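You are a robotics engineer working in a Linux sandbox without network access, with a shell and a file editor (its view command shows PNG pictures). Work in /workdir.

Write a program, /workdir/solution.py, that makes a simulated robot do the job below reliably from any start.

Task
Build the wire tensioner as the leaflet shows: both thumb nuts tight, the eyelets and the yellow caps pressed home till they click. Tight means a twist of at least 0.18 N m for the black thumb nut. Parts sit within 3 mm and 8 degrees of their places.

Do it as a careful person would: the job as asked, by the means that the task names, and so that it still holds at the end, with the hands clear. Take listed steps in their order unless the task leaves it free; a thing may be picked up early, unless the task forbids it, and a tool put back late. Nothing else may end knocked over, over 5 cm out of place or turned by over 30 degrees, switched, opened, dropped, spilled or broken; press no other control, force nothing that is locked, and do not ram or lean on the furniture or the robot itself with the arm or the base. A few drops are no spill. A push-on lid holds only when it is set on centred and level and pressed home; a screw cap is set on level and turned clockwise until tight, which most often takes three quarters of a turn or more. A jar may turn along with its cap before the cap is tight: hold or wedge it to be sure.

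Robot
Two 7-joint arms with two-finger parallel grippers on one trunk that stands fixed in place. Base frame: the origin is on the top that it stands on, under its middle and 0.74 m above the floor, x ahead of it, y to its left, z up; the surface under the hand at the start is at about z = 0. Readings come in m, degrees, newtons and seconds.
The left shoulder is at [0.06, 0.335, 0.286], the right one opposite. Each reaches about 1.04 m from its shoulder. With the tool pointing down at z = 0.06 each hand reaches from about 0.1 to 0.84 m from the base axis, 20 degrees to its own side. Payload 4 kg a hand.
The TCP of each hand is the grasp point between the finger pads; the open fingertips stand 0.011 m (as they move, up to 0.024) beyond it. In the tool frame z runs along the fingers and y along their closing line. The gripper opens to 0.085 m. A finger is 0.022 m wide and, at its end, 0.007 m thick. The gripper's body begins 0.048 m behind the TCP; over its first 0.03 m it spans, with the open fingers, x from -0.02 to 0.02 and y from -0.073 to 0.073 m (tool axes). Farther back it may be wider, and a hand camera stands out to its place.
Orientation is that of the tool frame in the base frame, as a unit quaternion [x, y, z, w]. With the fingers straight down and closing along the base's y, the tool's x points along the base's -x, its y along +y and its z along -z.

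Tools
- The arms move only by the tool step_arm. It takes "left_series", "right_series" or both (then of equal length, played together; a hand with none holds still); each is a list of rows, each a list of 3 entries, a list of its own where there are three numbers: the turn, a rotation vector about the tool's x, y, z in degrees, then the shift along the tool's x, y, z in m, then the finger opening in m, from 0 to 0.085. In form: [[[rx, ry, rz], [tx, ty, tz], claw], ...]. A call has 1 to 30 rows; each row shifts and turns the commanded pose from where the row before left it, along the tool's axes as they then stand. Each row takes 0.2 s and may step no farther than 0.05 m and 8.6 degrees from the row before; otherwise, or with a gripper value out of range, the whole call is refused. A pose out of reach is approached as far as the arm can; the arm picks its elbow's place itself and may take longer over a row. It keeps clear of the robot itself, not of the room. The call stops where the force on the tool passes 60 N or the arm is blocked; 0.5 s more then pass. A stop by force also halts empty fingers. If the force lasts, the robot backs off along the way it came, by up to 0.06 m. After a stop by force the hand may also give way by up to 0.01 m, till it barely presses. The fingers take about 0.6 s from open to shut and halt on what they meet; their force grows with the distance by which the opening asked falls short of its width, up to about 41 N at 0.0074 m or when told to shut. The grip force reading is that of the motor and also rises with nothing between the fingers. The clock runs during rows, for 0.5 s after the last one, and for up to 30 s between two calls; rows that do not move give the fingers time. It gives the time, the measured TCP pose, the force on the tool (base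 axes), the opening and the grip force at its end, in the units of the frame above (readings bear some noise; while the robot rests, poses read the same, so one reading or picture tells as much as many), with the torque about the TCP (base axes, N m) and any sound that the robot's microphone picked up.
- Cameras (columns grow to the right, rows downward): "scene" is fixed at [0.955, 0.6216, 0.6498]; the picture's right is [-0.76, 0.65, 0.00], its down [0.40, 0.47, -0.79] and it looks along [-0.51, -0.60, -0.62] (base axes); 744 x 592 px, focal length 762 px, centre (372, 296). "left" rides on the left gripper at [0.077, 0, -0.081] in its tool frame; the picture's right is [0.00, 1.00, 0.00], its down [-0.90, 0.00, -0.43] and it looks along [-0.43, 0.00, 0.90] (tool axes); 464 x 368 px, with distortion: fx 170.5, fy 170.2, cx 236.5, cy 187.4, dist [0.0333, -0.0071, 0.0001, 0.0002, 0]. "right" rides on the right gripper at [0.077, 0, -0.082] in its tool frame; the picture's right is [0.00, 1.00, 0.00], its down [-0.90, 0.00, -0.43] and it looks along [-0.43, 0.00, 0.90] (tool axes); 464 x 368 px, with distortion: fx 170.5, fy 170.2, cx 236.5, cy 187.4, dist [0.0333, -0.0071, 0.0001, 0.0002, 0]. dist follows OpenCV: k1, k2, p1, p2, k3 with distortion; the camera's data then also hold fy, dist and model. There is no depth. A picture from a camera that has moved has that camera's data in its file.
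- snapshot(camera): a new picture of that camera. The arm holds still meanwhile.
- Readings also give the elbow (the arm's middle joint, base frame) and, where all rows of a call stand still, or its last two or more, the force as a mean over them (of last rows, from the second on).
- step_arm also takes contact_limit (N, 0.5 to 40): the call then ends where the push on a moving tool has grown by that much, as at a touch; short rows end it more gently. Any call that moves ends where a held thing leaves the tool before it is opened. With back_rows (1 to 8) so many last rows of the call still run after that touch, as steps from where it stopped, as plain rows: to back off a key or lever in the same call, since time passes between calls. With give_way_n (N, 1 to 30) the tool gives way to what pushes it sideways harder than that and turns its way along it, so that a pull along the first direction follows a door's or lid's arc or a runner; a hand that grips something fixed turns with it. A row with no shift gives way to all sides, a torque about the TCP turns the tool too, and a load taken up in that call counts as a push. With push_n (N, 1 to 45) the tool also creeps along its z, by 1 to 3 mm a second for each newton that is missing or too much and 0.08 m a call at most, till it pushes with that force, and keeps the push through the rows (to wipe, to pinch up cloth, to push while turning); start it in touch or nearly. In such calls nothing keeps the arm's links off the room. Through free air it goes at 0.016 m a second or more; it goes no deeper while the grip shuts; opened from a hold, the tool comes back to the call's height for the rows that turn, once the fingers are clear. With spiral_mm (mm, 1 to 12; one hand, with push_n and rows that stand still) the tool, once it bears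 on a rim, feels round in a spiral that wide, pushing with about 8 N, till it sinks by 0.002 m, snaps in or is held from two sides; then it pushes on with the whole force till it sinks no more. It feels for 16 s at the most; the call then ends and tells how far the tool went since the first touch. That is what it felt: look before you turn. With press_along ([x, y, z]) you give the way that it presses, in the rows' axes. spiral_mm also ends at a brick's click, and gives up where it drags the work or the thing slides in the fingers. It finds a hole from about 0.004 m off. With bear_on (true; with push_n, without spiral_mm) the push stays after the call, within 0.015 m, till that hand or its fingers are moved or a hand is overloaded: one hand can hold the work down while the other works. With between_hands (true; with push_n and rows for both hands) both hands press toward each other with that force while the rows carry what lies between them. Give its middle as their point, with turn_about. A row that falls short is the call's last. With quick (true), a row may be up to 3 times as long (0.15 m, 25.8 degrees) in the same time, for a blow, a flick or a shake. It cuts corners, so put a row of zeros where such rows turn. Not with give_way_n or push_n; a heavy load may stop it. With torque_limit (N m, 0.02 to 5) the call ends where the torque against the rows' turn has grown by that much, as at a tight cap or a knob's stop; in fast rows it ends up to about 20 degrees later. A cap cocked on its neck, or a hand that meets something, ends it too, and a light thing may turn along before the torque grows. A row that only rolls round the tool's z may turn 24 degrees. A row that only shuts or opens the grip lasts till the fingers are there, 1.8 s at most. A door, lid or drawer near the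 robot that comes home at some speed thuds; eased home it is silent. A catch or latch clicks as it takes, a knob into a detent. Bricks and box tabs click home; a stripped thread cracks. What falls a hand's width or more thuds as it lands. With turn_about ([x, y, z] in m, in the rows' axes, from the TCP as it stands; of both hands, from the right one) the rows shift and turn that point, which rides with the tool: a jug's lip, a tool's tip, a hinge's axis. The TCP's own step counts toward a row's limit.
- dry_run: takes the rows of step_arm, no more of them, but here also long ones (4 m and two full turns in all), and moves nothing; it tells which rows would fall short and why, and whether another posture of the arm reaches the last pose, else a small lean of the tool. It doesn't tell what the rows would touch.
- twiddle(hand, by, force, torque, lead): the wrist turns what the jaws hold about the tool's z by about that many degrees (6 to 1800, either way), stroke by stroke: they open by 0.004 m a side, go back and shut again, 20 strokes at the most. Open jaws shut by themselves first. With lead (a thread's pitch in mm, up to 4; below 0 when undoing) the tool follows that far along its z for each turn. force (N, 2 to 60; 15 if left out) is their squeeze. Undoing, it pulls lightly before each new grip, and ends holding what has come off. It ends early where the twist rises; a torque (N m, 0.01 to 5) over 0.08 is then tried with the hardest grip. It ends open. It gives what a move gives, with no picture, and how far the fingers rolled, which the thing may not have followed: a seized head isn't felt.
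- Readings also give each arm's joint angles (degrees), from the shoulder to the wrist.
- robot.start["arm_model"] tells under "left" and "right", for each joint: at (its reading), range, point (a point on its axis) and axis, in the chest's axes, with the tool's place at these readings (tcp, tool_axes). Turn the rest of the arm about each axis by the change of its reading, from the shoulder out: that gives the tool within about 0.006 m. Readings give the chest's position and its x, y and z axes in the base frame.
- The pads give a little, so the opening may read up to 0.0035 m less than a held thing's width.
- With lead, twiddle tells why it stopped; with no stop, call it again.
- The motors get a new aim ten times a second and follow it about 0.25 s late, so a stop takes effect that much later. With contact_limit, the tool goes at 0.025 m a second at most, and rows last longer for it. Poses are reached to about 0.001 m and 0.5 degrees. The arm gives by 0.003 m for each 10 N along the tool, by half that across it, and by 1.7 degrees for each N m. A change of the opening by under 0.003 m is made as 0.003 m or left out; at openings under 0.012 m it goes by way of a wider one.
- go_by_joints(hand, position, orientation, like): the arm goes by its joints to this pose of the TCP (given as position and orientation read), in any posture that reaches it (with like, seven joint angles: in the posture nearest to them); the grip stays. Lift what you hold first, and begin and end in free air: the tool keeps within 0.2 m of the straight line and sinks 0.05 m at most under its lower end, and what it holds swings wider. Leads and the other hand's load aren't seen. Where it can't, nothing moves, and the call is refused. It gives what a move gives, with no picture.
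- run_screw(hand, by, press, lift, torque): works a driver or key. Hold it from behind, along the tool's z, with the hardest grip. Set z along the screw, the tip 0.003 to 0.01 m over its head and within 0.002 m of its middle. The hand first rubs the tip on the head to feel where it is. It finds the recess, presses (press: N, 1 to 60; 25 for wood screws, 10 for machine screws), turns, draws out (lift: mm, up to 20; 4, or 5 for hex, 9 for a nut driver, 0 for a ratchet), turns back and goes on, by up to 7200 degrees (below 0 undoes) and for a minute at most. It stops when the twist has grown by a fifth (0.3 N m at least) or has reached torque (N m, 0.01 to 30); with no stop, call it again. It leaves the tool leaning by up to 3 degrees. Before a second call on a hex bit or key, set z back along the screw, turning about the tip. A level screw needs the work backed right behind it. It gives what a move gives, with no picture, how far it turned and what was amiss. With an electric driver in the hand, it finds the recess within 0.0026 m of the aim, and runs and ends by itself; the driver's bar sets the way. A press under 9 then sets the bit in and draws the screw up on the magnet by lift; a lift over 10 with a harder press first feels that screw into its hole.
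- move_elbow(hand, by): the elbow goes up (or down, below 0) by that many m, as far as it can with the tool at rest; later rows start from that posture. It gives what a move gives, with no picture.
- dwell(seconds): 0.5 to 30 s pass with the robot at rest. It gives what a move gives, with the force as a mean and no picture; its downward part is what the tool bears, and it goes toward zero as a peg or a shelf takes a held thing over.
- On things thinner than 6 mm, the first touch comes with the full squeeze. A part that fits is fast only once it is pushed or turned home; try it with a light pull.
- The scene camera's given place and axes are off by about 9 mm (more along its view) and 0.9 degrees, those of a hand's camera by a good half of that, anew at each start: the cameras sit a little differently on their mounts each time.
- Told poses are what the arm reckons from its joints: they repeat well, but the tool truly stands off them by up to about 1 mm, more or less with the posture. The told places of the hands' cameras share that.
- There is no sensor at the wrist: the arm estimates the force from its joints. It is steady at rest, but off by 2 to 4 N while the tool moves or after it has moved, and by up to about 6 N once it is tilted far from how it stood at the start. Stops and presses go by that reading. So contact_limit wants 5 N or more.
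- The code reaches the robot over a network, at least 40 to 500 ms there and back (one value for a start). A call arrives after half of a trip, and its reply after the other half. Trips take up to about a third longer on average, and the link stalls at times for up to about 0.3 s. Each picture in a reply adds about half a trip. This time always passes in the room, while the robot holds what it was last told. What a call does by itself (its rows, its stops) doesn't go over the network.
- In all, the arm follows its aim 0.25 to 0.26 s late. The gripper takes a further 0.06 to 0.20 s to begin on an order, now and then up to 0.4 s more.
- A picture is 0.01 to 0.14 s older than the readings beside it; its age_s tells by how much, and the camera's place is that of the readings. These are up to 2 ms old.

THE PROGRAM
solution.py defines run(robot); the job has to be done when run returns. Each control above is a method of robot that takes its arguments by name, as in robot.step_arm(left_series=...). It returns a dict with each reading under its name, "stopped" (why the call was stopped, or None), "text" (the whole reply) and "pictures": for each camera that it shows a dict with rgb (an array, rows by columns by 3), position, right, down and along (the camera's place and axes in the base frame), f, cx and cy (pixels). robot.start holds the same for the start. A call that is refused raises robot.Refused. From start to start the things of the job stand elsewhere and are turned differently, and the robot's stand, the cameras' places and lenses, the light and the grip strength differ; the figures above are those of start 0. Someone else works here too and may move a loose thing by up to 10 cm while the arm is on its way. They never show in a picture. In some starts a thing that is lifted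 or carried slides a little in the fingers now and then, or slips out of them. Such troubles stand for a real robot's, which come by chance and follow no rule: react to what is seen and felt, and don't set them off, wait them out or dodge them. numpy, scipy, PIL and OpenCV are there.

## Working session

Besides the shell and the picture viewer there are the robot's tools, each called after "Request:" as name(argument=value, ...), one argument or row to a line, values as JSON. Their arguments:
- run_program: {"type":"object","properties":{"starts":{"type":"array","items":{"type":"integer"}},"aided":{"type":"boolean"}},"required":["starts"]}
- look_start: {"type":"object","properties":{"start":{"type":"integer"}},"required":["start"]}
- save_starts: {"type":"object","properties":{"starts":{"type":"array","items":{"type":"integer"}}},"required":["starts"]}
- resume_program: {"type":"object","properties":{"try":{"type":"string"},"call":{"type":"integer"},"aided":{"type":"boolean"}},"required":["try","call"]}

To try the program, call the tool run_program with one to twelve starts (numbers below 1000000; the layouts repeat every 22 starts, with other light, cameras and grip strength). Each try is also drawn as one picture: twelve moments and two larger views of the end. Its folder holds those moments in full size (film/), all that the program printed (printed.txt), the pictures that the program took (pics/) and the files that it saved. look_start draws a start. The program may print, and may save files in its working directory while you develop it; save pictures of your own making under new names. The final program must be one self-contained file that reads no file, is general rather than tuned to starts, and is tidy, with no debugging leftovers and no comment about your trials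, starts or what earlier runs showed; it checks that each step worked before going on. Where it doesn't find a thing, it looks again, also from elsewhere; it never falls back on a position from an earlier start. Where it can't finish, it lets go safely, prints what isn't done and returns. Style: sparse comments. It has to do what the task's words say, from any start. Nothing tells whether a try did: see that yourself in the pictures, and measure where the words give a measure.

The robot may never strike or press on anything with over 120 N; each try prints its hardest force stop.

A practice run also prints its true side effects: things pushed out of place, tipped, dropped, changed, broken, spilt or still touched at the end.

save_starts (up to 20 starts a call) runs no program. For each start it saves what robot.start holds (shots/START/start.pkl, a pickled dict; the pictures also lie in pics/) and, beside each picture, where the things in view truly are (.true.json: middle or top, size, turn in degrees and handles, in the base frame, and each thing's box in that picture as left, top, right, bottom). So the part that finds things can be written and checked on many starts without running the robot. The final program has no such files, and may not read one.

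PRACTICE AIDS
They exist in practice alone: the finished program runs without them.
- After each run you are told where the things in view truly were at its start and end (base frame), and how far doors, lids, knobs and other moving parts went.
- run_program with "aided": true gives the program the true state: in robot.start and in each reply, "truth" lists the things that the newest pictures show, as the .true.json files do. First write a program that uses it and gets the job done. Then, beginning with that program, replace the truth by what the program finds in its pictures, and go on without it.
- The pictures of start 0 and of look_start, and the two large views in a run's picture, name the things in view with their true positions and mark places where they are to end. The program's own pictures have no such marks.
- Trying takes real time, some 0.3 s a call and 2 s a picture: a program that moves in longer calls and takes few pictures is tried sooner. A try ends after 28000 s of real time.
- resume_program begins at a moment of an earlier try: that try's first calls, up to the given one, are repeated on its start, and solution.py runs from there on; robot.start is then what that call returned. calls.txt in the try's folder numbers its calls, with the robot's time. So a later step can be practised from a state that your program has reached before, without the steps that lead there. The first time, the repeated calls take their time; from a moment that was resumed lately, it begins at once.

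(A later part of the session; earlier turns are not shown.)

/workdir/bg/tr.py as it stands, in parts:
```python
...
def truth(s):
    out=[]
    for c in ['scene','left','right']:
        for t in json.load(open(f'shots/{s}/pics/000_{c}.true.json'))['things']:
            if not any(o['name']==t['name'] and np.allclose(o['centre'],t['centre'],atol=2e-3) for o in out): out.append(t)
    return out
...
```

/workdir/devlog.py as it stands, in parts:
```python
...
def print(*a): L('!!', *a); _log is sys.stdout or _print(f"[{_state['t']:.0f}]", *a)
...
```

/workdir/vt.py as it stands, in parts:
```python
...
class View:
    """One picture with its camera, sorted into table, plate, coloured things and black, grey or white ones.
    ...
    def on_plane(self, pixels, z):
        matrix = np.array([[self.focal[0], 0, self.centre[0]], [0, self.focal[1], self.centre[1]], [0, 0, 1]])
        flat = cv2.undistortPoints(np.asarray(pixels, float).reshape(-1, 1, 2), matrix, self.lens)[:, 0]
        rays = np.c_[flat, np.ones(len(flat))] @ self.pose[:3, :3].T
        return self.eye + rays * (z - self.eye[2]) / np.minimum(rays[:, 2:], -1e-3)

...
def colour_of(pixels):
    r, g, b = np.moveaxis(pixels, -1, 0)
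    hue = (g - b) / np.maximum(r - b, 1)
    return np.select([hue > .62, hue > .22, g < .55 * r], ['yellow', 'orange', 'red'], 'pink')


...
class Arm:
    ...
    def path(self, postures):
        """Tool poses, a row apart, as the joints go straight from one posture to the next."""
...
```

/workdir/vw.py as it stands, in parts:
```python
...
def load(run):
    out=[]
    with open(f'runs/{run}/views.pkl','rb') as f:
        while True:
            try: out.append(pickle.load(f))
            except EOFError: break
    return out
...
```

View /workdir/m1.png

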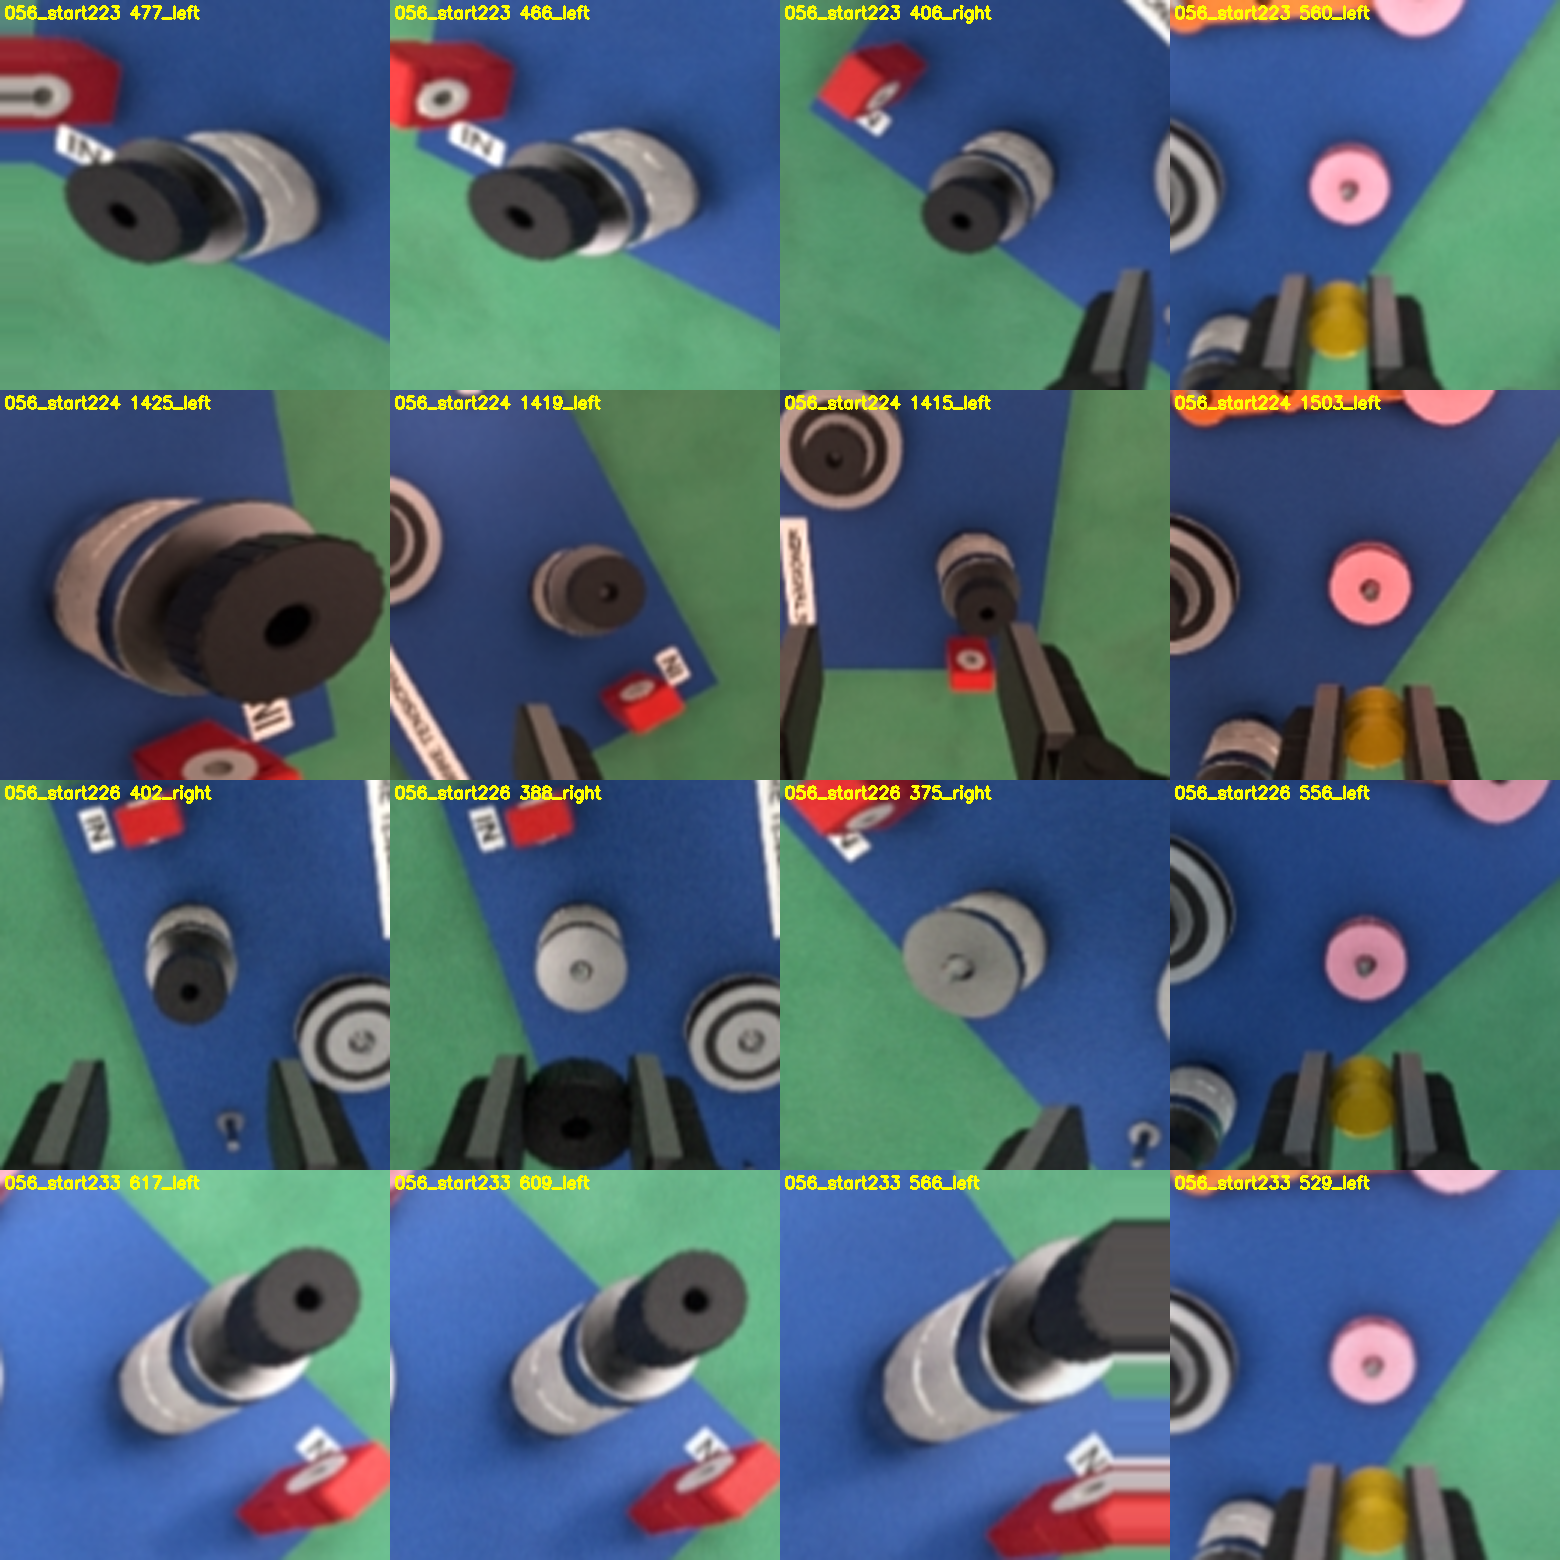

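View /workdir/runs/056_start224/film.png

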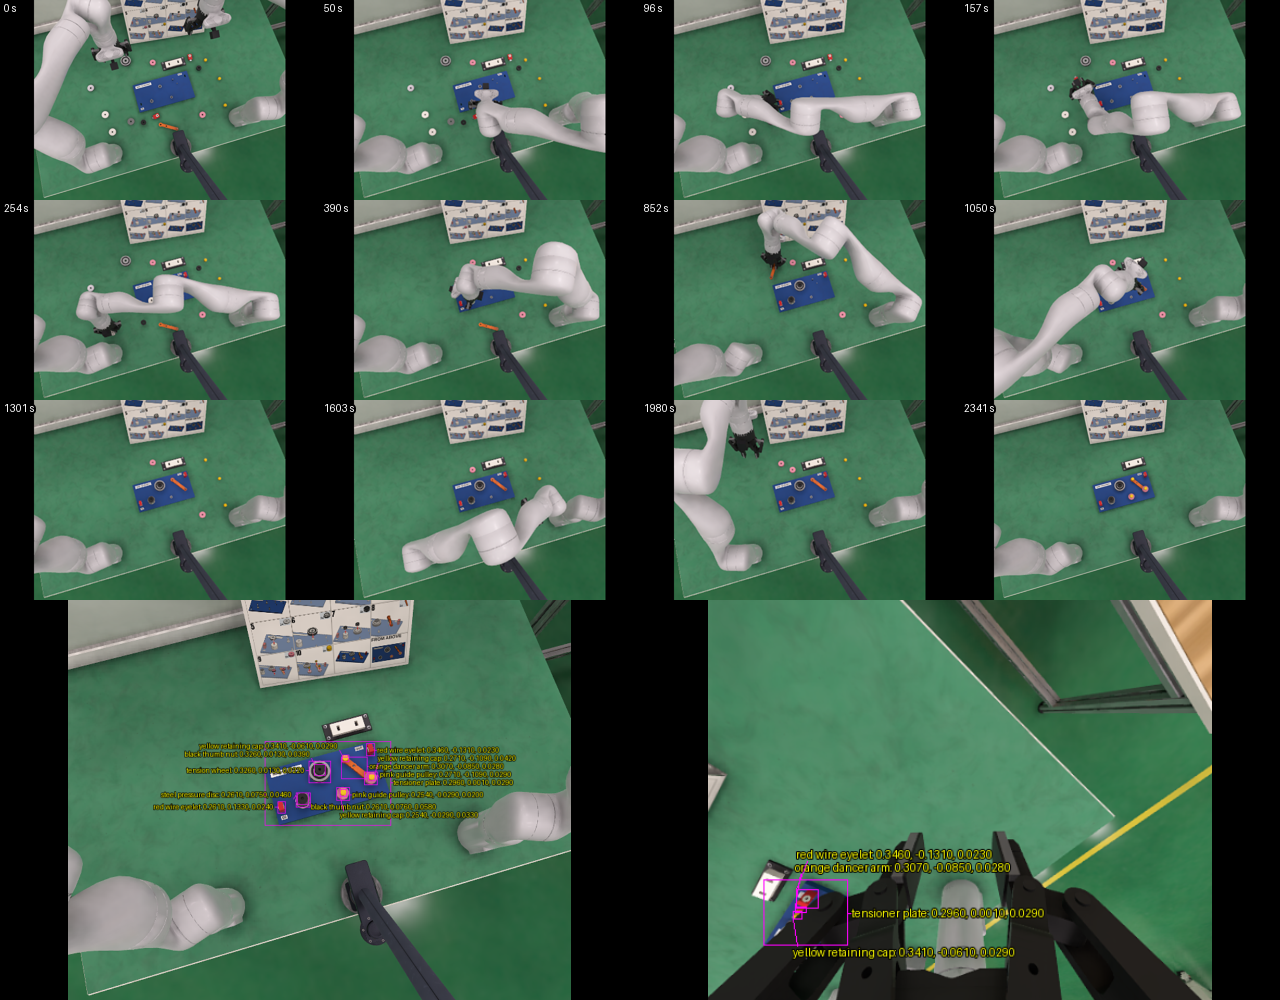

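```bash
cd /workdir; cat src/b_vision.py
```

```text
# ---------------------------------------------------------------- vision

def shrunk(mask, size):
    return cv2.erode(mask.astype(np.uint8), np.ones((size, size), np.uint8)) > 0


class View:
    """One picture with its camera, sorted into table, plate, coloured things and black, grey or white ones.
    `mount` corrects the camera's told place."""

    def __init__(self, picture, mount=None):
        self.image = np.asarray(picture['rgb'], np.float32)
        self.told = frame_from(picture['position'], [picture['right'], picture['down'], picture['along']])
        self.focal = np.array([picture['f'], picture.get('fy', picture['f'])])
        self.centre = np.array([picture['cx'], picture['cy']])
        self.lens = np.array(picture.get('dist', np.zeros(5)), float)
        self.size = np.array(self.image.shape[1::-1])
        self.remount(np.zeros(6) if mount is None else mount)
        r, g, b = cv2.split(cv2.GaussianBlur(self.image, (0, 0), .6))
        tinted = .8 * np.maximum(g, b) - r > 8
        self.green, self.blue = tinted & (g > b), tinted & (b > 1.2 * g)
        self.ground = self.green | self.blue
        self.warm = ~tinted & ((r - g > .12 * r + 8) | (g - b > .35 * g + 15) | (r - g > 18) & (b > g + 4))
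        self.plain = ~tinted & ~self.warm
        self.white = min(255, 1.7 * np.median(g[self.green])) if self.green.any() else 238.

    def remount(self, mount):
        self.mount, self.pose = mount, self.told @ nudge(mount)
        self.eye = self.pose[:3, 3]

    def project(self, points, pose=None):
        local = carry(inv(self.pose if pose is None else pose), points)
        x, y = np.moveaxis(local[..., :2] / np.maximum(local[..., 2:], 1e-6), -1, 0)
        k1, k2, p1, p2 = self.lens[:4]
        r2 = x * x + y * y
        radial = 1 + k1 * r2 + k2 * r2 * r2
        bent = np.stack([x * radial + 2 * p1 * x * y + p2 * (r2 + 2 * x * x),
                         y * radial + p1 * (r2 + 2 * y * y) + 2 * p2 * x * y], -1)
        return np.where(r2[..., None] < 4.5, bent * self.focal + self.centre, -1e4)

    def shows(self, pixels, border=2):
        return ((pixels > border) & (pixels < self.size - 1 - border)).all(-1)

    def on_plane(self, pixels, z):
        matrix = np.array([[self.focal[0], 0, self.centre[0]], [0, self.focal[1], self.centre[1]], [0, 0, 1]])
        flat = cv2.undistortPoints(np.asarray(pixels, float).reshape(-1, 1, 2), matrix, self.lens)[:, 0]
        rays = np.c_[flat, np.ones(len(flat))] @ self.pose[:3, :3].T
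        return self.eye + rays * (z - self.eye[2]) / np.minimum(rays[:, 2:], -1e-3)

    def read(self, image, points):
        """The image's values where the points appear, and whether they do."""
        pixels = self.project(points)
        column, row = np.clip(pixels.round().astype(int), 0, self.size - 1).T
        return image[row, column], self.shows(pixels)

    def shape(self, prisms, pose):
        """The pixels that a part covers."""
        shape = np.zeros(self.ground.shape, np.uint8)
        for prism in prisms:
            top = rim(prism, LIGHT)[:, :3]
            pixels = self.project(carry(pose, np.vstack([top, top - (0, 0, prism[6] - prism[5])])))
            pixels = pixels[pixels[:, 0] > -1e4]
            if len(pixels):
                cv2.fillConvexPoly(shape, cv2.convexHull(pixels.round().astype(np.int32)), 1)
        return shape > 0

    def margin(self, kind, pose):
        """The pixels just inside the contour of a part."""
        shape = self.shape(kind.prisms, pose)
        return (shrunk(shape, 5) > shrunk(shape, 17)) & shrunk(self.plain if kind.colour == 'plain' else self.warm, 5)

    def is_glare(self, blob):
        """Whether a blob fades into the green round it, as a lamp's reflection on the floor does."""
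        pale = self.image[..., 0] / (self.image[..., 1] + 1)
        near, wide = (pale[(shrunk(~blob, 5) & self.green) > shrunk(~blob, size)] for size in (11, 25))
        return len(near) > 0 and np.median(near) - np.percentile(wide, 20) > .055

    def whiteness(self, mask):
        return np.percentile(self.image[mask][:, 0], 70) / self.white

    def edges(self, outline, pose, reach, any_tone=False):
        """For each outline sample in view: its point, the edge found across it, the edge's normal, a weight."""
        normals = outline[:, 3:6] @ pose[:3, :3].T
        facing = ((self.eye - carry(pose, outline[:, :3])) * normals).sum(1) > 0
        local = outline[:, :3] - np.outer(facing * outline[:, 6], (0, 0, 1))
        points = carry(pose, local)
        pixels = self.project(points)
        along = self.project(points + 1e-4 * np.cross(pose[:3, 2], normals)) - pixels
        across = along[:, ::-1] * (1, -1) / (norm(along, axis=1, keepdims=True) + 1e-12)
        across *= np.sign(((self.project(points + 1e-4 * normals) - pixels) * across).sum(1, keepdims=True))
        offsets = np.arange(-reach - 1.5, reach + 1.51, .25)
        lines = (pixels[:, None] + offsets[:, None] * across[:, None]).astype(np.float32)
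        profile = cv2.remap(self.image, lines[..., 0], lines[..., 1], cv2.INTER_CUBIC)
        steps = profile[:, :-8] - profile[:, 8:]
        steps = norm(steps, axis=2) if any_tone else (steps * outline[:, None, 7:]).sum(2)
        peak = steps.argmax(1)
        inner = np.clip(peak, 2, steps.shape[1] - 3)
        before, at, after = (steps[np.arange(len(steps)), inner + k] for k in (-2, 0, 2))
        offset = offsets[4:-4][inner] + .25 * (before - after) / np.minimum(before - 2 * at + after, -1e-6)
        weight = (peak == inner) * (at > 14) * np.where(facing & (outline[:, 6] > 0), .5, 1.)
        seen = self.shows(pixels, reach + 2)
        return local[seen], (pixels + offset[:, None] * across)[seen], across[seen], weight[seen]


def fit(views, outline, pose, reaches, free=(0, 1, 5), play=0., any_tone=False):
    """Slides and turns `pose` in its own plane till the outline lies on the pictures' edges; with `play`, up to 1, the
    camera gives on its mount. Returns the pose, the share of the outline that was found there, and that mount."""
    free = list(free) + (list(range(6, 12)) if play else [])
    views, mount, state = [copy(view) for view in views], views[0].mount, np.zeros(12)
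    stiffness = np.repeat([30, 3, 150 / (play or 1), 80 / (play or 1)], 3)[free] ** 2

    def misfit(values):
        placed = pose @ nudge(values[:6])
        if play:
            for view in views:
                view.remount(mount + values[6:])
        return np.concatenate([((view.project(carry(placed, points)) - found) * across).sum(1)
                               for view, (points, found, across, _) in zip(views, edges)])

    for reach in reaches:
        edges = [view.edges(outline, pose @ nudge(state[:6]), reach, any_tone) for view in views]
        weight = np.concatenate([edge[3] for edge in edges])
        errors = misfit(state)
        slopes = np.array([(misfit(state + 1e-5 * np.eye(12)[k]) - errors) / 1e-5 for k in free])
        change = np.zeros(len(free))
        for _ in range(6):
            pull = slopes * weight / (1 + ((errors + change @ slopes) / max(.3, reach / 3 - .3)) ** 2)
            change = -np.linalg.solve(pull @ slopes.T + np.diag(stiffness), pull @ errors + stiffness * state[free])
        state[free] += change
        errors = misfit(state)
    support = ((weight > 0) & (abs(errors) < .7)).sum() / max(len(weight), len(outline) / 2)
    return (pose @ nudge(state[:6]), support) + ((views[0].mount,) if play else ())


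def best_match(views, tests, layers, turns):
    """Tries a flat pose everywhere on the table. `tests` gives two masks of a view; a layer is (height, points,
    evidence), where `evidence` turns the numbers of views that pass each test at a place into a score."""
    cell, pad = 8 * MM, 48
    xs, ys = np.arange(-.4, 1.4, cell), np.arange(-.9, .9, cell)
    x, y = grid(xs, ys)
    counts = {height: np.zeros((2, len(x)), np.float32) for height, _, _ in layers}
    for view in views:
        masks = np.dstack(tests(view))
        for height in counts:
            values, seen = view.read(masks, np.c_[x, y, np.full(len(x), height)])
            counts[height] += values.T * seen
    maps = [np.pad(evidence(*counts[height]).astype(np.float32).reshape(len(ys), -1), pad)
            for height, _, evidence in layers]
    best_score, best_pose = -np.inf, None
    for yaw in turns:
        score = 0
        for layer, (_, points, _) in zip(maps, layers):
            for i, j in (points @ frame(yaw=yaw)[:2, :2].T / cell).round().astype(int) + pad:
                score = score + layer[j:j + len(ys), i:i + len(xs)]
        k = score.argmax()
        if score.flat[k] > best_score:
            best_score, best_pose = score.flat[k], frame(x[k], y[k], 0, yaw)
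    return best_pose, best_score / sum(len(points) for _, points, _ in layers)


def patch(xs, ys):
    return np.c_[tuple(grid(xs, ys))] * MM


ON_PLATE = patch(np.linspace(-138, 138, 10), np.linspace(-63, 63, 5))
OFF_PLATE = np.vstack([patch(np.linspace(-140, 140, 10), [-88, 88]), patch([-163, 163], np.linspace(-65, 65, 5))])


def find_plate(views):
    """The plate's rough pose, up to half a turn, or None."""
    layers = [(PLATE_TOP, ON_PLATE, lambda green, blue: np.sign(blue - green)),
              (PLATE_TOP, OFF_PLATE, lambda green, blue: np.sign(green - blue))]
    pose, score = best_match(views, lambda view: (view.green, view.blue), layers, np.arange(0, 180, 3))
    return pose if score > .25 else None


def plate_has_left(view, plate):
    def showing(mask, points, height=PLATE_TOP):
        points = carry(plate, np.c_[points, np.full(len(points), height)])
        values, seen = view.read(mask, points)
        return values & seen & (norm(points - view.eye, axis=1) < min(.45, 2.5 * view.eye[2]))

    right = showing(view.blue, ON_PLATE).sum() + showing(view.green, OFF_PLATE).sum()
    blue_beside = showing(view.blue, OFF_PLATE) & showing(view.blue, OFF_PLATE, 0)
    wrong = showing(view.green, ON_PLATE).sum() + blue_beside.sum()
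    return wrong > 3 + .06 * right


def find_leaflet(views):
    """The middle of the stand's front edge, x pointing to its back, or None. No ray through its face
    can have reached the table, and the table shows in front of it and on both sides."""
    def tests(view):
        blue = cv2.blur(view.blue.astype(np.float32), (25, 25))
        light = view.image[..., 2] > 90
        paper = cv2.blur((view.plain & light).astype(np.float32), (25, 25))
        return view.green | view.blue & (paper < .03), light & (paper > .1) & (blue > .02)

    half, slope = LEAFLET_WIDTH / 2, np.radians(LEAFLET_SLOPE)
    across = np.linspace(12 - half, half - 12, 12)
    layers = [(0., patch([-12, -30], across), lambda free, printed: np.sign(free) - .3)]
    for up in (12, 60, 140, 220):
        back, height = up * np.cos(slope), round(up * np.sin(slope)) * MM
        layers += [(height, patch([back], across), lambda free, printed: np.where(free, -2, np.sign(printed))),
                   (height, patch([back - 8, back + 8], [-half - 14, half + 14]), lambda free, printed: np.sign(free))]
    pose, score = best_match(views, tests, layers, np.arange(0, 360, 4))
    if score < .3:
        return None
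    foot = rim(block(20, 0, 40, LEAFLET_WIDTH, 0, 0), LIGHT, 120)
    foot[:, 2] = foot[:, 0] * np.tan(slope)
    near = [view for view in views if gap(view.pose, pose) < .7]
    return fit(near, foot[foot[:, 3] <= 0], pose, (10, 6, 3, 2))[0] if near else pose


@dataclass(eq=False)
class Thing:
    """A loose part, or with no kind anything else on the table. Till it is `checked`, it may lie any way up."""
    kind: str
    colour: str
    pose: np.ndarray
    prisms: list
    seen_from: float
    whiteness: float
    support: float = 0.
    felt: bool = False
    checked: bool = False
    askew: bool = False
    doubt: int = 0

    @property
    def middle(self):
        return carry(self.pose, np.array([[0, 0, self.prisms[0][6] / 2]]))[0]

    @property
    def solid(self):
        return self.pose, self.prisms, 0

    @property
    def is_raised(self):
        return self.pose[2, 3] > PLATE_TOP / 3

    def distrust(self):
        self.checked, self.doubt = False, self.doubt + 1

    def covers(self, other):
        inside = distance_to([self.solid], raised(other.pose, 4 * MM)[:3, 3]) < 0
        alike = self.colour == other.colour
        reach = .75 * KINDS[other.kind].length if alike and other.kind and other.colour != 'plain' else 0
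        return gap(self.pose, other.pose) < max(16, reach) * MM or inside and alike

    def merge(self, new):
        """Keeps the better of two sightings."""
        if self.kind and not new.kind:
            better = new.seen_from < min(.8 * self.seen_from, .25)
        else:
            better = new.seen_from < max(1.15 * self.seen_from, .3) or new.kind and not self.kind
        if better and not self.askew:
            self.checked &= bool(self.kind)
            if not (self.felt and new.kind in LOOKALIKE):
                self.kind, self.prisms = new.kind, new.prisms
            self.colour, self.pose, self.seen_from, self.support = new.colour, new.pose, new.seen_from, new.support
        self.whiteness = min(self.whiteness, new.whiteness)
        return self


def colour_of(pixels):
    r, g, b = np.moveaxis(pixels, -1, 0)
    hue = (g - b) / np.maximum(r - b, 1)
    return np.select([hue > .62, hue > .22, g < .55 * r], ['yellow', 'orange', 'red'], 'pink')


def match(view, name, place, whiteness):
    """The part whose outline fits best about a place, or None. A pad passes for a disc."""
    kind, found = KINDS[name], []
    if name == 'pad' or kind.colour == 'plain' and (whiteness > .42 if name == 'nut' else whiteness < .28):
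        return None
    for yaw in [-yaw_of(place)] if kind.is_round else range(0, 360, 30 if name == 'eyelet' else 90):
        start = place @ frame(yaw=yaw) @ frame(4 * MM * (name == 'eyelet'))
        pose, support = fit([view], kind.outline, start, (4, 3, 2, 1.5), (0, 1) if kind.is_round else (0, 1, 5))
        if support > (.5 if kind.colour == 'plain' else .15) and gap(pose, start) < 12 * MM:
            found.append(Thing(name, kind.colour, pose, kind.prisms, gap(place, view.pose), whiteness, support))
    return best_of(found)


def best_of(things):
    return max(filter(None, things), key=lambda thing: thing.support, default=None)


def identify(view, colour, whiteness, contour, ground):
    """The thing that a blob shows, by the outline that fits it best."""
    (x, y), sides, angle = cv2.minAreaRect(np.float32(view.on_plane(contour, ground + 6 * MM)[:, :2] / MM))
    pose = frame(x * MM, y * MM, ground, angle)
    away = gap(pose, view.pose)
    if away > .75 or view.eye[2] < .4 * away:
        return None
    blur = 3 * away / view.focal[0] / MM
    slant = abs((view.eye - pose[:3, 3]) @ pose[:3, :2]) / view.eye[2]
    found = []
    for name, kind in KINDS.items():
        spread = blur + norm(slant) * kind.height / MM
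        if (kind.colour == colour and .7 * kind.length - blur < max(sides) < 1.25 * kind.length + spread
                and .7 * kind.width - blur < min(sides) < 1.3 * kind.width + spread):
            found.append(match(view, name, pose, whiteness))
    if min(sides) > 10 + blur and max(sides) < 190:
        box = block(0, 0, *np.maximum(sides - 12 * slant, 10), 0, 22 if max(sides) > 70 else 14)
        found.append(Thing(None, colour, pose, [box], away, whiteness))
    return best_of(found)


def sight(view, ground_at, known=()):
    """All things that stand out whole against the table or the plate, once the known solids are cut away."""
    rest = shrunk(~np.any([view.shape(prisms, pose) for pose, prisms, _ in known], axis=0), 5) if known else True
    things = []
    for mask, is_warm in ((view.warm & rest, True), (view.plain & shrunk(~view.warm, 3) & rest, False)):
        contours, tree = cv2.findContours(mask.astype(np.uint8), cv2.RETR_CCOMP, cv2.CHAIN_APPROX_NONE)
        for contour, links in zip(contours, tree[0] if contours else ()):
            if links[3] >= 0 or not 8 <= len(contour) < 900 or not view.shows(contour).all():
                continue
            blob = cv2.drawContours(np.zeros(mask.shape, np.uint8), [contour], 0, 1, -1) > 0
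            ground = ground_at(view.on_plane(contour.mean(0), PLATE_TOP)[0])
            beside = shrunk(~blob, 5) > shrunk(~blob, 11)
            if (view.ground if ground else view.green)[beside].mean() < (.3 if known else .4):
                continue
            hull = cv2.fillConvexPoly(np.zeros(mask.shape, np.uint8), cv2.convexHull(contour), 1) > 0
            if not is_warm and (view.warm[hull].mean() > .35 or view.is_glare(blob)):
                continue
            pixels = view.image[blob & mask]
            chroma = pixels[:, 0] - pixels[:, 1:].min(1)
            colour = str(colour_of(pixels[chroma >= np.median(chroma)].mean(0))) if is_warm else 'plain'
            things.append(identify(view, colour, view.whiteness(blob & mask), contour, ground))
    return list(filter(None, things))


def seek(view, name, ground_at):
    """Parts of one kind near the camera, also where they touch other things or lie on them."""
    name = 'disc' if name in LOOKALIKE else name
    kind, span = KINDS[name], np.arange(-250, 250) * MM
    x, y = grid(span, span)
    points = np.c_[x, y, 0 * x] + (*view.eye[:2], kind.height + 6 * MM)
    family = view.plain if kind.colour == 'plain' else view.warm
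    mask = family if kind.colour == 'plain' else family & (colour_of(view.image) == kind.colour)
    flat = binary_fill_holes(np.all(view.read(mask, points), axis=0).reshape(len(span), -1))
    cores = cv2.distanceTransform(flat.astype(np.uint8), cv2.DIST_L2, 5) > .38 * kind.width
    things = []
    for contour in cv2.findContours(cores.astype(np.uint8), cv2.RETR_EXTERNAL, cv2.CHAIN_APPROX_NONE)[0]:
        middle, sides, angle = cv2.minAreaRect(contour)
        if min(sides) > .6 * kind.width:
            continue
        pixel = view.project(points[0] + np.r_[middle, 0] * MM)
        ground, best = ground_at(view.on_plane(pixel, PLATE_TOP)[0]), None
        for z in ground + np.array([0, 6, 12, 18]) * MM:
            place = frame(*view.on_plane(pixel, z + kind.height)[0, :2], z, angle)
            shape = view.shape(kind.prisms, place)
            thing = family[shape].mean() > .5 and match(view, name, place, view.whiteness(shape))
            if thing and thing.support > (best.support + .2 if best else .45):
                best = None if kind.colour == 'plain' and view.is_glare(shape) else thing
        things.append(best)
    return list(filter(None, things))


def blurred(image, sigma):
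    return cv2.GaussianBlur(np.float32(image), (0, 0), sigma)


def sample(image, pixels):
    return cv2.remap(image, np.float32(pixels), None, cv2.INTER_LINEAR, borderMode=cv2.BORDER_REPLICATE)


def cues(view, name):
    """For each pixel: how far it is outside the areas of a part's colour, and whether it looks like a mark."""
    colour, red = KINDS[name].colour, view.image[..., 0]
    if colour == 'plain':
        white = view.image.max(2) / view.white
        body = view.plain & (white < .42 if name == 'nut' else white > .28 * (name != 'wheel'))
    else:
        body = view.warm & (colour_of(view.image) == colour)
    body = binary_fill_holes(body)
    inside, outside = shrunk(body, 3), shrunk(~body, 5)
    shades = (blurred(view.image * mask[..., None], 2) / (blurred(mask, 2)[..., None] + 1e-6)
              for mask in (inside, outside))
    own, other = (norm(view.image - shade, axis=2) for shade in shades)
    body = binary_fill_holes(shrunk(body, 5) | ~outside & (own < other)).astype(np.uint8)
    away = cv2.distanceTransform(1 - body, cv2.DIST_L2, 5) - cv2.distanceTransform(body, cv2.DIST_L2, 5) + body
    marked = (red < .72 * cv2.morphologyEx(red, cv2.MORPH_CLOSE, np.ones((15, 15)))) | view.plain & (colour != 'plain')
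    return blurred(away.clip(-50, 50) - (.5 if colour == 'plain' else 1), .7), blurred(2. * marked - 1, 1)


def contours(view, points, directions):
    """Twice as many pixels as directions on the convex contour of each set of points."""
    pixels = view.project(points)
    outer = np.take_along_axis(pixels, (directions @ pixels.swapaxes(1, 2)).argmax(2)[..., None], 1).repeat(2, 1)
    return (outer + np.roll(outer, -1, 1)) / 2


def lie_of(views, name, place, clearance):
    """How a part lies near a place, any way up: of many poses tried and refined, the one that best matches its contour
    and marks, with a liking for level ones. Also gives the share of the contour that was found."""
    kind, random = KINDS[name], np.random.default_rng(0)
    whole = corners(kind.prisms)
    centre = (whole.min(0) + whole.max(0)) / 2
    x, z, faces = np.transpose(kind.marks)
    whole, body, marks = whole - centre, corners(kind.body) - centre, np.c_[x, 0 * x, z] * MM - centre
    maps, directions = [cues(view, name) for view in views], ring(0, 0, 1, 0, LIGHT, 48)[:, 3:5]
    # The unknowns of a pose: its shift in mm, and a slight one of each picture.
    moves = np.vstack([(view.project(place + MM * np.eye(3)) - view.project(place[None])).T for view in views])
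    moves = np.c_[moves, np.eye(len(moves))]
    terms, stiffness = block_diag(*[directions] * len(views)) @ moves, np.diag([.1] * 3 + [10] * len(moves))
    poses = frame(*(place + random.normal(0, (4 + kind.length / 10) * MM, (4000, 3))).T)
    poses[:, :3, :3] = Rotation.random(len(poses), random).as_matrix()
    poses = raised(poses, -clearance(carry(poses, whole)).min(1) / 2)
    for spread in (12, 8, 5, 3, 2, 1, 0):
        outlines = [contours(view, carry(poses, body), directions[::2]) for view in views]
        state, scale = np.zeros((len(poses), len(stiffness), 1)), 1 + spread / 5
        for _ in range(4):
            shifts = (moves @ state).reshape(len(poses), -1, 1, 2).swapaxes(0, 1)
            errors = np.hstack([sample(away, outline + shift)
                                for (away, _), outline, shift in zip(maps, outlines, shifts)])
            weights = 1 / (1 + (errors / scale / np.where(errors > 0, 2, .8)) ** 2)
            pull = terms.T * weights[:, None]
            state -= np.linalg.solve(pull @ terms + stiffness, pull @ errors[..., None] + stiffness @ state)
        costs = ((errors ** 2 * weights).sum(1) + 10 * (state[:, 3:] ** 2).sum((1, 2))) / len(terms) / scale ** 2
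        for view, (_, marked), shift in zip(views, maps, shifts):
            facing = (poses[:, :3, 2] @ (view.eye - place) / norm(view.eye - place))[:, None] * faces
            pixels = view.project(carry(poses, marks)) + shift
            seen = np.where(faces, np.clip(3 * facing - .9, 0, 1), .5) * sample(marked, pixels)
            costs -= .35 * seen.sum(1) / len(views) / np.sqrt(len(marks))
        poses[:, :3, 3] += state[:, :3, 0] * MM
        up = abs(poses[:, 2, :3])
        level = np.maximum(up[:, 2], norm(up[:, :2], axis=1) if kind.is_round else up[:, :2].max(1))
        costs += .15 * np.minimum(np.arccos(level.clip(0, 1)) / .26, 1) / scale
        costs += .1 * np.maximum(-clearance(carry(poses, whole)).min(1) / MM - 2, 0)
        order = np.argsort(costs)[:40]
        best, support = poses[order[0]], (abs(errors[order[0]]) < 1).mean()
        jitter = random.normal(0, spread, (3, 480)) * (np.arange(480) % 12 > 0)
        poses = poses[order].repeat(12, 0) @ frame(0, 0, 0, *jitter)
    return best @ frame(roll=180 * (kind.reversible and best[2, 2] < 0)) @ frame(*-centre), support
```

```bash
cd /workdir; cat src/d_bench.py; cat t_tone.py | head -40; ls shots | wc -l; ls shots | tr '\n' ' '; cat runs/056_start224/pics/1503_left.json
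```

```text
# ---------------------------------------------------------------- what is known of the table

ARM_BASES = np.array([(.06, .335), (.06, -.335)])
ROBOT = [(frame(), [cylinder(0, 0, 50, 0, 110), block(-22, 0, 176, 60, 82, 108)], 6 * MM),
         (frame(-.015, 0, .1, pitch=-15.7), [cylinder(0, 0, 26, 0, 650)], 15 * MM),
         (frame(), [cylinder(*base / MM, 47, 0, 300) for base in ARM_BASES], 12 * MM)]
BEHIND = [(frame(), [block(-660, 0, 1000, 3000, -100, 120)], 0)]
SLACKS = (0., 2 * MM, 4 * MM, 6 * MM)


class Bench:
    def __init__(self):
        self.plate = self.leaflet = self.sought = None
        self.lever = LEVER_SEAT
        self.things, self.fitted = [], []
        self.slack = 0.
        x, y = grid(np.arange(-.2, 1.08, .025), np.arange(-.7, .71, .025))
        self.cells = np.c_[x, y, 0 * x]
        self.unseen = np.ones(len(x))
        self.bare = np.zeros(len(x), bool)
        self.footholds = list(ARM_BASES)

    def seat(self, step):
        base = self.plate @ self.lever if step.on_lever else self.plate
        return base @ (self.lever if step.kind == 'lever' else step.seat)

    def fixtures(self, slack=0.):
        """The robot's own body, the room behind it, the leaflet and the wall at its back."""
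        robot = [(pose, prisms, max(margin - slack, 6 * MM)) for pose, prisms, margin in ROBOT] + BEHIND
        if self.leaflet is None:
            return robot
        face = self.leaflet @ frame(pitch=-LEAFLET_SLOPE)
        wall = frame(yaw=90 * round(yaw_of(self.leaflet) / 90))
        back = wall[:2, 0]
        wall = wall @ frame(max(self.leaflet[:2, 3] @ back + LEAFLET_DEPTH * MM, (ARM_BASES @ back).max() + .11))
        return robot + [
            (face, [block(LEAFLET_FACE / 2, 0, LEAFLET_FACE, LEAFLET_WIDTH, -5, 0)], 12 * MM - slack),
            (self.leaflet, [block(LEAFLET_DEPTH / 2, 0, LEAFLET_DEPTH, LEAFLET_WIDTH, 0, 4)], 8 * MM - slack),
            (wall, [block(1000, 0, 2000, 6000, -100, 3000)], 10 * MM)]

    def solids(self, without=None):
        """Everything to keep clear of; `slack` comes off the margins where a part is hemmed in."""
        solids = [(thing.pose, thing.prisms, MM + .008 * thing.seen_from - self.slack * (1 if thing.kind else 2))
                  for thing in self.things if thing is not without]
        if self.plate is not None:
            solids += [(self.plate, PLATE, .5 * MM)] + self.built()
        return solids + self.fixtures(self.slack)

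    def built(self):
        return [(self.seat(step), KINDS[step.kind].prisms, 0) for step in self.fitted]

    def above_ground(self, points):
        return np.minimum(points[..., 2], distance_to([(self.plate, [block(0, 0, 300, 150, -50, 12)], 0)], points))

    def ground_at(self, point):
        on_plate = self.plate is not None and distance_to([(self.plate, PLATE[:1], 0)], point * (1, 1, 0)) < 3 * MM
        return PLATE_TOP if on_plate else 0.

    def is_loose(self, thing, view, held):
        """Whether a sighting is neither of the plate's own, nor of the robot's, nor of a held or fitted part."""
        expected = (self.sought and thing.colour == KINDS[self.sought].colour
                    or thing.kind and any(old.kind and old.covers(thing) for old in self.things))
        fixtures = self.fixtures(SLACKS[-1] if expected else 0.)
        if distance_to(fixtures, thing.pose[:3, 3]) < 0 or thing.is_raised and not expected:
            return False
        ray = np.linspace(raised(thing.pose, thing.prisms[0][6] / 2)[:3, 3], view.eye, 120)
        parts = ([(KINDS[name], pose, .2 * KINDS[name].length * MM) for name, pose in held]
                 + [(KINDS[step.kind], self.seat(step), 0) for step in self.fitted])
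        alike = [(pose, kind.prisms, margin) for kind, pose, margin in parts
                 if kind.colour == thing.colour or not thing.kind]
        return distance_to(alike, ray).min() > (6 if thing.is_raised else 2) * MM

    def sightings(self, view, held):
        """The loose things in a picture; a part that has gone missing is also sought where it touches others."""
        known = [thing for thing in self.things if thing.askew or self.sought and thing.kind and thing.checked]
        cut = [thing.solid for thing in known]
        if self.sought:
            cut += [(self.plate, PLATE[1:] + LABELS, 0)] + self.built() + ROBOT
        things = sight(view, self.ground_at, cut)
        if self.sought:
            touching = [new for new in seek(view, self.sought, self.ground_at)
                        if not any(thing.kind and thing.covers(new) for thing in things + known)]
            things = sight(view, self.ground_at, cut + [thing.solid for thing in touching]) + touching
        parts = [thing for thing in things if thing.kind]
        things = [thing for thing in things if thing.kind or not any(part.covers(thing) for part in parts)]
        return [thing for thing in things if self.is_loose(thing, view, held)]

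    def note(self, view, held):
        """Brings the list of things up to date; returns those that the picture shows."""
        shown = []
        for new in self.sightings(view, held):
            same = [old for old in self.things if old not in shown and old.covers(new)]
            if same:
                new = min(same, key=lambda old: gap(old.pose, new.pose)).merge(new)
            else:
                self.things.append(new)
            shown.append(new)

        def bare(points, size):
            values, seen = view.read(shrunk(view.ground, size), points)
            seen &= norm(points - view.eye, axis=-1) < min(.55, 1.9 * view.eye[2])
            return values & seen, seen

        def is_stale(old):
            return (bare(old.middle[None], 7)[0][0]
                    or not old.askew and any(new.kind and new.seen_from < .3 and old.covers(new) for new in shown))

        empty, seen = bare(self.cells, 11)
        self.unseen *= np.where(empty, 0, np.where(seen, .6, 1))
        self.bare |= empty
        self.things = [thing for thing in self.things if thing in shown or not is_stale(thing)]
        self.sort_lookalikes()
        return shown

    def wanted(self, kind):
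        return sum(step.kind == kind and step not in self.fitted for step in STEPS)

    def of_kind(self, kind):
        return [thing for thing in self.things if thing.kind == kind]

    def sort_lookalikes(self):
        """Steel looks darker than a pad from some side or other; the grip tells for sure."""
        unsure = sorted((thing for thing in self.things if thing.kind in LOOKALIKE and not thing.felt),
                        key=lambda thing: thing.whiteness)
        discs = self.wanted('disc') - sum(thing.felt for thing in self.of_kind('disc'))
        pads = self.wanted('pad') - sum(thing.felt for thing in self.of_kind('pad'))
        for i, thing in enumerate(unsure):
            whole = len(unsure) >= discs + pads or min(discs, pads) <= 0
            thing.kind = 'disc' if (i < discs if whole else thing.whiteness < .9) else 'pad'
            thing.prisms = KINDS[thing.kind].prisms

    def lies_free(self, thing):
        feet = carry(thing.pose, KINDS[thing.kind].outline[:, :3] * (1, 1, 0))
        apart = thing.felt or distance_to(self.solids(thing)[:-len(self.fixtures())], feet).min() > 0
        return apart and thing.support > .55 and not thing.askew

    def strokes(self, thing):
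        """Ways to slide a part toward the open and within reach, on its top and then from behind: the places where
        the fingertips may begin, the likeliest first, and how they go from there."""
        body = carry(thing.pose, corners(KINDS[thing.kind].body))
        top, foot = (np.r_[thing.middle[:2], z] for z in (body[:, 2].max(), self.ground_at(thing.middle) + 3 * MM))
        ways = frame(yaw=np.arange(0, 360, 15))[:, :3, 0]
        lanes = top - (0, 0, 3 * MM) + np.linspace(0, 40 * MM, 5)[:, None, None] * ways
        room = distance_to(self.solids(), lanes) - 2 * np.maximum(norm(lanes, axis=2) - .8, 0)
        gains = room.mean(0) - room[0]
        best = ways[gains.argmax()]
        yield True, top + np.outer([0, 2.5 * MM, 5 * MM], best), 25 * MM * best
        for i in np.argsort(-gains)[:(gains > 0).sum()]:
            behind = foot + (((body - foot) @ ways[i]).min() - 14 * MM) * ways[i]
            yield False, behind + np.outer([0, 4, -4, 8, -8], np.cross(ways[i], (0, 0, MM))), 50 * MM * ways[i]

    def free_spots(self, radius):
        """Places seen bare, with that much room, between things that are known to stand on the table."""
        cells = self.cells[self.bare]
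        cells = cells[Delaunay(self.footholds).find_simplex(cells[:, :2]) >= 0]
        room = distance_to(self.solids(), cells + (0, 0, 5 * MM))
        return cells[room > min(radius, room.max() - 10 * MM)]

import pickle,time,sys,json
from vt import *; from tr import truth
from collections import defaultdict
tones={'chroma':(1,-.7,-.3),'R':(1,0,0),'R-.3G':(1,-.3,0),'dark':(0,-1,0),'dark2':(.4,-1,0),'r-.5':(1,-.4,-.2)}
res=defaultdict(list); col=defaultdict(list)
for s in range(40):
    st=pickle.load(open(f'shots/{s}/start.pkl','rb')); T=truth(s)
    for c in('left','right'):
        v=View(st['pictures'][c]); S=sight(v,lambda p:0.)
        for t in T:
            k=t['name'].split()[-1]
            if k not in('nut','pad','disc','cap','wheel','pulley'): continue
            cen=np.array(t['centre']); m=[a for a in S if norm(a.pose[:2,3]-cen[:2])<.02 and a.seen_from<.5]
            if not m: continue
            a=m[0]; K=KINDS[k]
            p=carry(a.pose,rim(cylinder(0,0,K.width*.32,0,K.height*1e3),(0,0,0))[:,:3]); col[k].append(np.median(v.read(v.image,p)[0],0))
            for n,tone in tones.items():
              for side in(0,1):
                o=K.outline.copy(); o[:,7:]=tone; o[:,6]=side*K.height
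                P,sup=fit([v],o,a.pose,(4,3,2,1.5),(0,1))
                pts,found,ac,w=v.edges(o,P,1.5); e=((found-v.project(carry(P,pts)))*ac).sum(1)[w>0]
                res[k,n,side].append((sup,np.median(e) if len(e) else 0,np.std(e) if len(e) else 0))
for k in('nut','pad','disc','cap','wheel','pulley'):
    print(k,' | '.join(f"{n}{side} {np.percentile(np.array(res[k,n,side])[:,0],10):.2f} {np.median(np.array(res[k,n,side])[:,0]):.2f} b{np.median(np.array(res[k,n,side])[:,1]):.2f} s{np.median(np.array(res[k,n,side])[:,2]):.2f}" for n in tones for side in(0,1) if np.median(np.array(res[k,n,side])[:,0])>.7))
for k in('pulley','pad','disc'):
    c=np.array(col[k]); d=(c[:,0]-c[:,1]); i=np.argsort(d); print(k,c[i[:6] if k=='pulley' else i[-5:]].astype(int).tolist())
42
0 1 10 11 12 13 14 15 16 17 18 19 2 20 21 22 23 24 25 26 27 28 29 3 30 31 32 33 34 35 36 37 38 39 4 5 6 68 7 8 82 9 {"position": [0.2921, -0.0944, 0.2132], "right": [-0.863, -0.5052, -0.0012], "down": [-0.4566, 0.7792, 0.4295], "along": [-0.216, 0.3712, -0.9031], "f": 170.5, "cx": 236.5, "cy": 187.4, "fy": 170.2, "dist": [0.0333, -0.0071, 0.0001, 0.0002, 0], "model": "radial", "age_s": 0.031}
```

```bash
cd /workdir; cat tr.py; cat > t_col.py <<'EOF'
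"""Colour of each loose warm part in the first pictures of every run, by camera."""
import glob, json, os, pickle, cv2, numpy as np, re
from vt import *
from tr import truth
rows=[]; done=set()
for r in sorted(glob.glob('runs/0*_start*')):
    s=int(r.split('start')[1])
    fs=sorted([f for f in glob.glob(r+'/pics/*.png') if 'scene' not in f], key=lambda f:int(os.path.basename(f).split('_')[0]))
    if s in done or len(fs)<30 or not os.path.exists(r+'/calls.txt') or int(r[5:8])<15: continue
    if int(os.path.basename(fs[0]).split('_')[0])>5: continue
    done.add(s)
    T=[t for k in (s%22,s%22+22) if os.path.exists(f'shots/{k}') for t in truth(k)]
    T=[t for t in T if t['name'].split()[-1] in('pulley','eyelet','cap','arm')]
    for f in fs[:24]:
        j=json.load(open(f[:-3]+'json')); j['rgb']=cv2.imread(f)[...,::-1]; v=View(j)
        n,l,st,c=cv2.connectedComponentsWithStats(v.warm.astype(np.uint8))
        for k in range(1,n):
            if st[k,4]<40: continue
            p=v.on_plane(c[k],.008)[0]
            if norm(p-v.eye)>.5: continue
            t=min(T,key=lambda t:norm(p[:2]-t['centre'][:2]))
            if norm(p[:2]-t['centre'][:2])>.016: continue
            px=v.image[l==k]; ch=px[:,0]-px[:,1:].min(1); m=px[ch>=np.median(ch)].mean(0)
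            rows.append((s,'left' if 'left' in f else 'right',t['name'].split()[-1],*m,*np.median(v.image[v.green],0),st[k,4]))
pickle.dump(rows,open('col.pkl','wb')); print(len(done),len(rows))
EOF
time python t_col.py
cat > t_col2.py <<'EOF'
import pickle, numpy as np
from vt import colour_of
rows=pickle.load(open('col.pkl','rb'))
for kind,want in(('pulley','pink'),('eyelet','red'),('arm','orange'),('cap','yellow')):
    R=[r for r in rows if r[2]==kind]; c=np.array([r[3:6] for r in R]); r,g,b=c.T
    hue=(g-b)/np.maximum(r-b,1)
    q=[0,.3,2,50,98,99.7,100]
    print(kind,len(R),'hue',np.percentile(hue,q).round(2),'g/r',np.percentile(g/r,q).round(2),'b/r',np.percentile(b/r,q).round(2))
    bad=[(x[0],x[1],tuple(int(v) for v in x[3:6]),x[-1]) for x,k in zip(R,colour_of(c)) if k!=want]; print('  wrong',len(bad),bad[:14])
EOF
python t_col2.py
```

```text
import json,glob,pickle,numpy as np
def truth(s):
    out=[]
    for c in ['scene','left','right']:
        for t in json.load(open(f'shots/{s}/pics/000_{c}.true.json'))['things']:
            if not any(o['name']==t['name'] and np.allclose(o['centre'],t['centre'],atol=2e-3) for o in out): out.append(t)
    return out
if __name__=='__main__':
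    for s in range(22):
        T=truth(s); st=pickle.load(open(f'shots/{s}/start.pkl','rb'))
        print(s,len(T),'L',st['left_position'],st['left_orientation'],'R',st['right_position'],st['right_orientation'])
        print('   ','; '.join(f"{t['name'].split()[-1]} {t['centre'][0]:.2f},{t['centre'][1]:.2f}"+(f" y{t['yaw']:.0f}" if t['name'].split()[-1] in('plate','eyelet','arm') else '')+(f" t{t['tilt']}" if t['tilt'] not in (0,90) else '') for t in T))
123 9236
pulley 2589 hue [-4.23 -1.57 -0.85 -0.25 -0.07 -0.02  0.57] g/r [0.52 0.56 0.61 0.67 0.77 0.81 0.84] b/r [0.24 0.58 0.65 0.74 0.87 0.91 0.97]
  wrong 10 [(53, 'right', (165, 88, 95), np.int32(59)), (60, 'right', (185, 139, 86), np.int32(897)), (82, 'right', (168, 87, 40), np.int32(1214)), (166, 'left', (149, 81, 93), np.int32(102)), (170, 'right', (179, 131, 87), np.int32(875)), (198, 'right', (182, 128, 100), np.int32(611)), (201, 'right', (140, 75, 86), np.int32(99)), (207, 'right', (140, 77, 90), np.int32(59)), (214, 'right', (196, 152, 94), np.int32(795)), (221, 'right', (161, 87, 106), np.int32(64))]
eyelet 2028 hue [-0.04 -0.03 -0.02  0.02  0.07  0.12  0.18] g/r [0.18 0.21 0.23 0.3  0.42 0.49 0.57] b/r [0.17 0.18 0.22 0.29 0.39 0.43 0.49]
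  wrong 1 [(126, 'right', (103, 59, 50), np.int32(44))]
arm 812 hue [0.02 0.29 0.34 0.38 0.44 0.46 0.5 ] g/r [0.25 0.42 0.48 0.54 0.64 0.67 0.67] b/r [0.17 0.17 0.19 0.27 0.38 0.4  0.41]
  wrong 2 [(131, 'right', (141, 52, 50), np.int32(784)), (198, 'right', (117, 29, 27), np.int32(427))]
cap 3807 hue [0.08 0.72 0.75 0.82 0.94 0.99 1.04] g/r [0.4  0.75 0.79 0.86 0.96 1.   1.02] b/r [0.04 0.06 0.09 0.24 0.41 0.48 0.52]
  wrong 5 [(154, 'left', (164, 75, 52), np.int32(1413)), (154, 'left', (173, 79, 53), np.int32(1450)), (198, 'left', (163, 76, 50), np.int32(1516)), (198, 'left', (176, 82, 53), np.int32(1517)), (198, 'right', (163, 65, 56), np.int32(939))]
real	1m6.586s
user	0m55.834s
sys	0m4.086s
```

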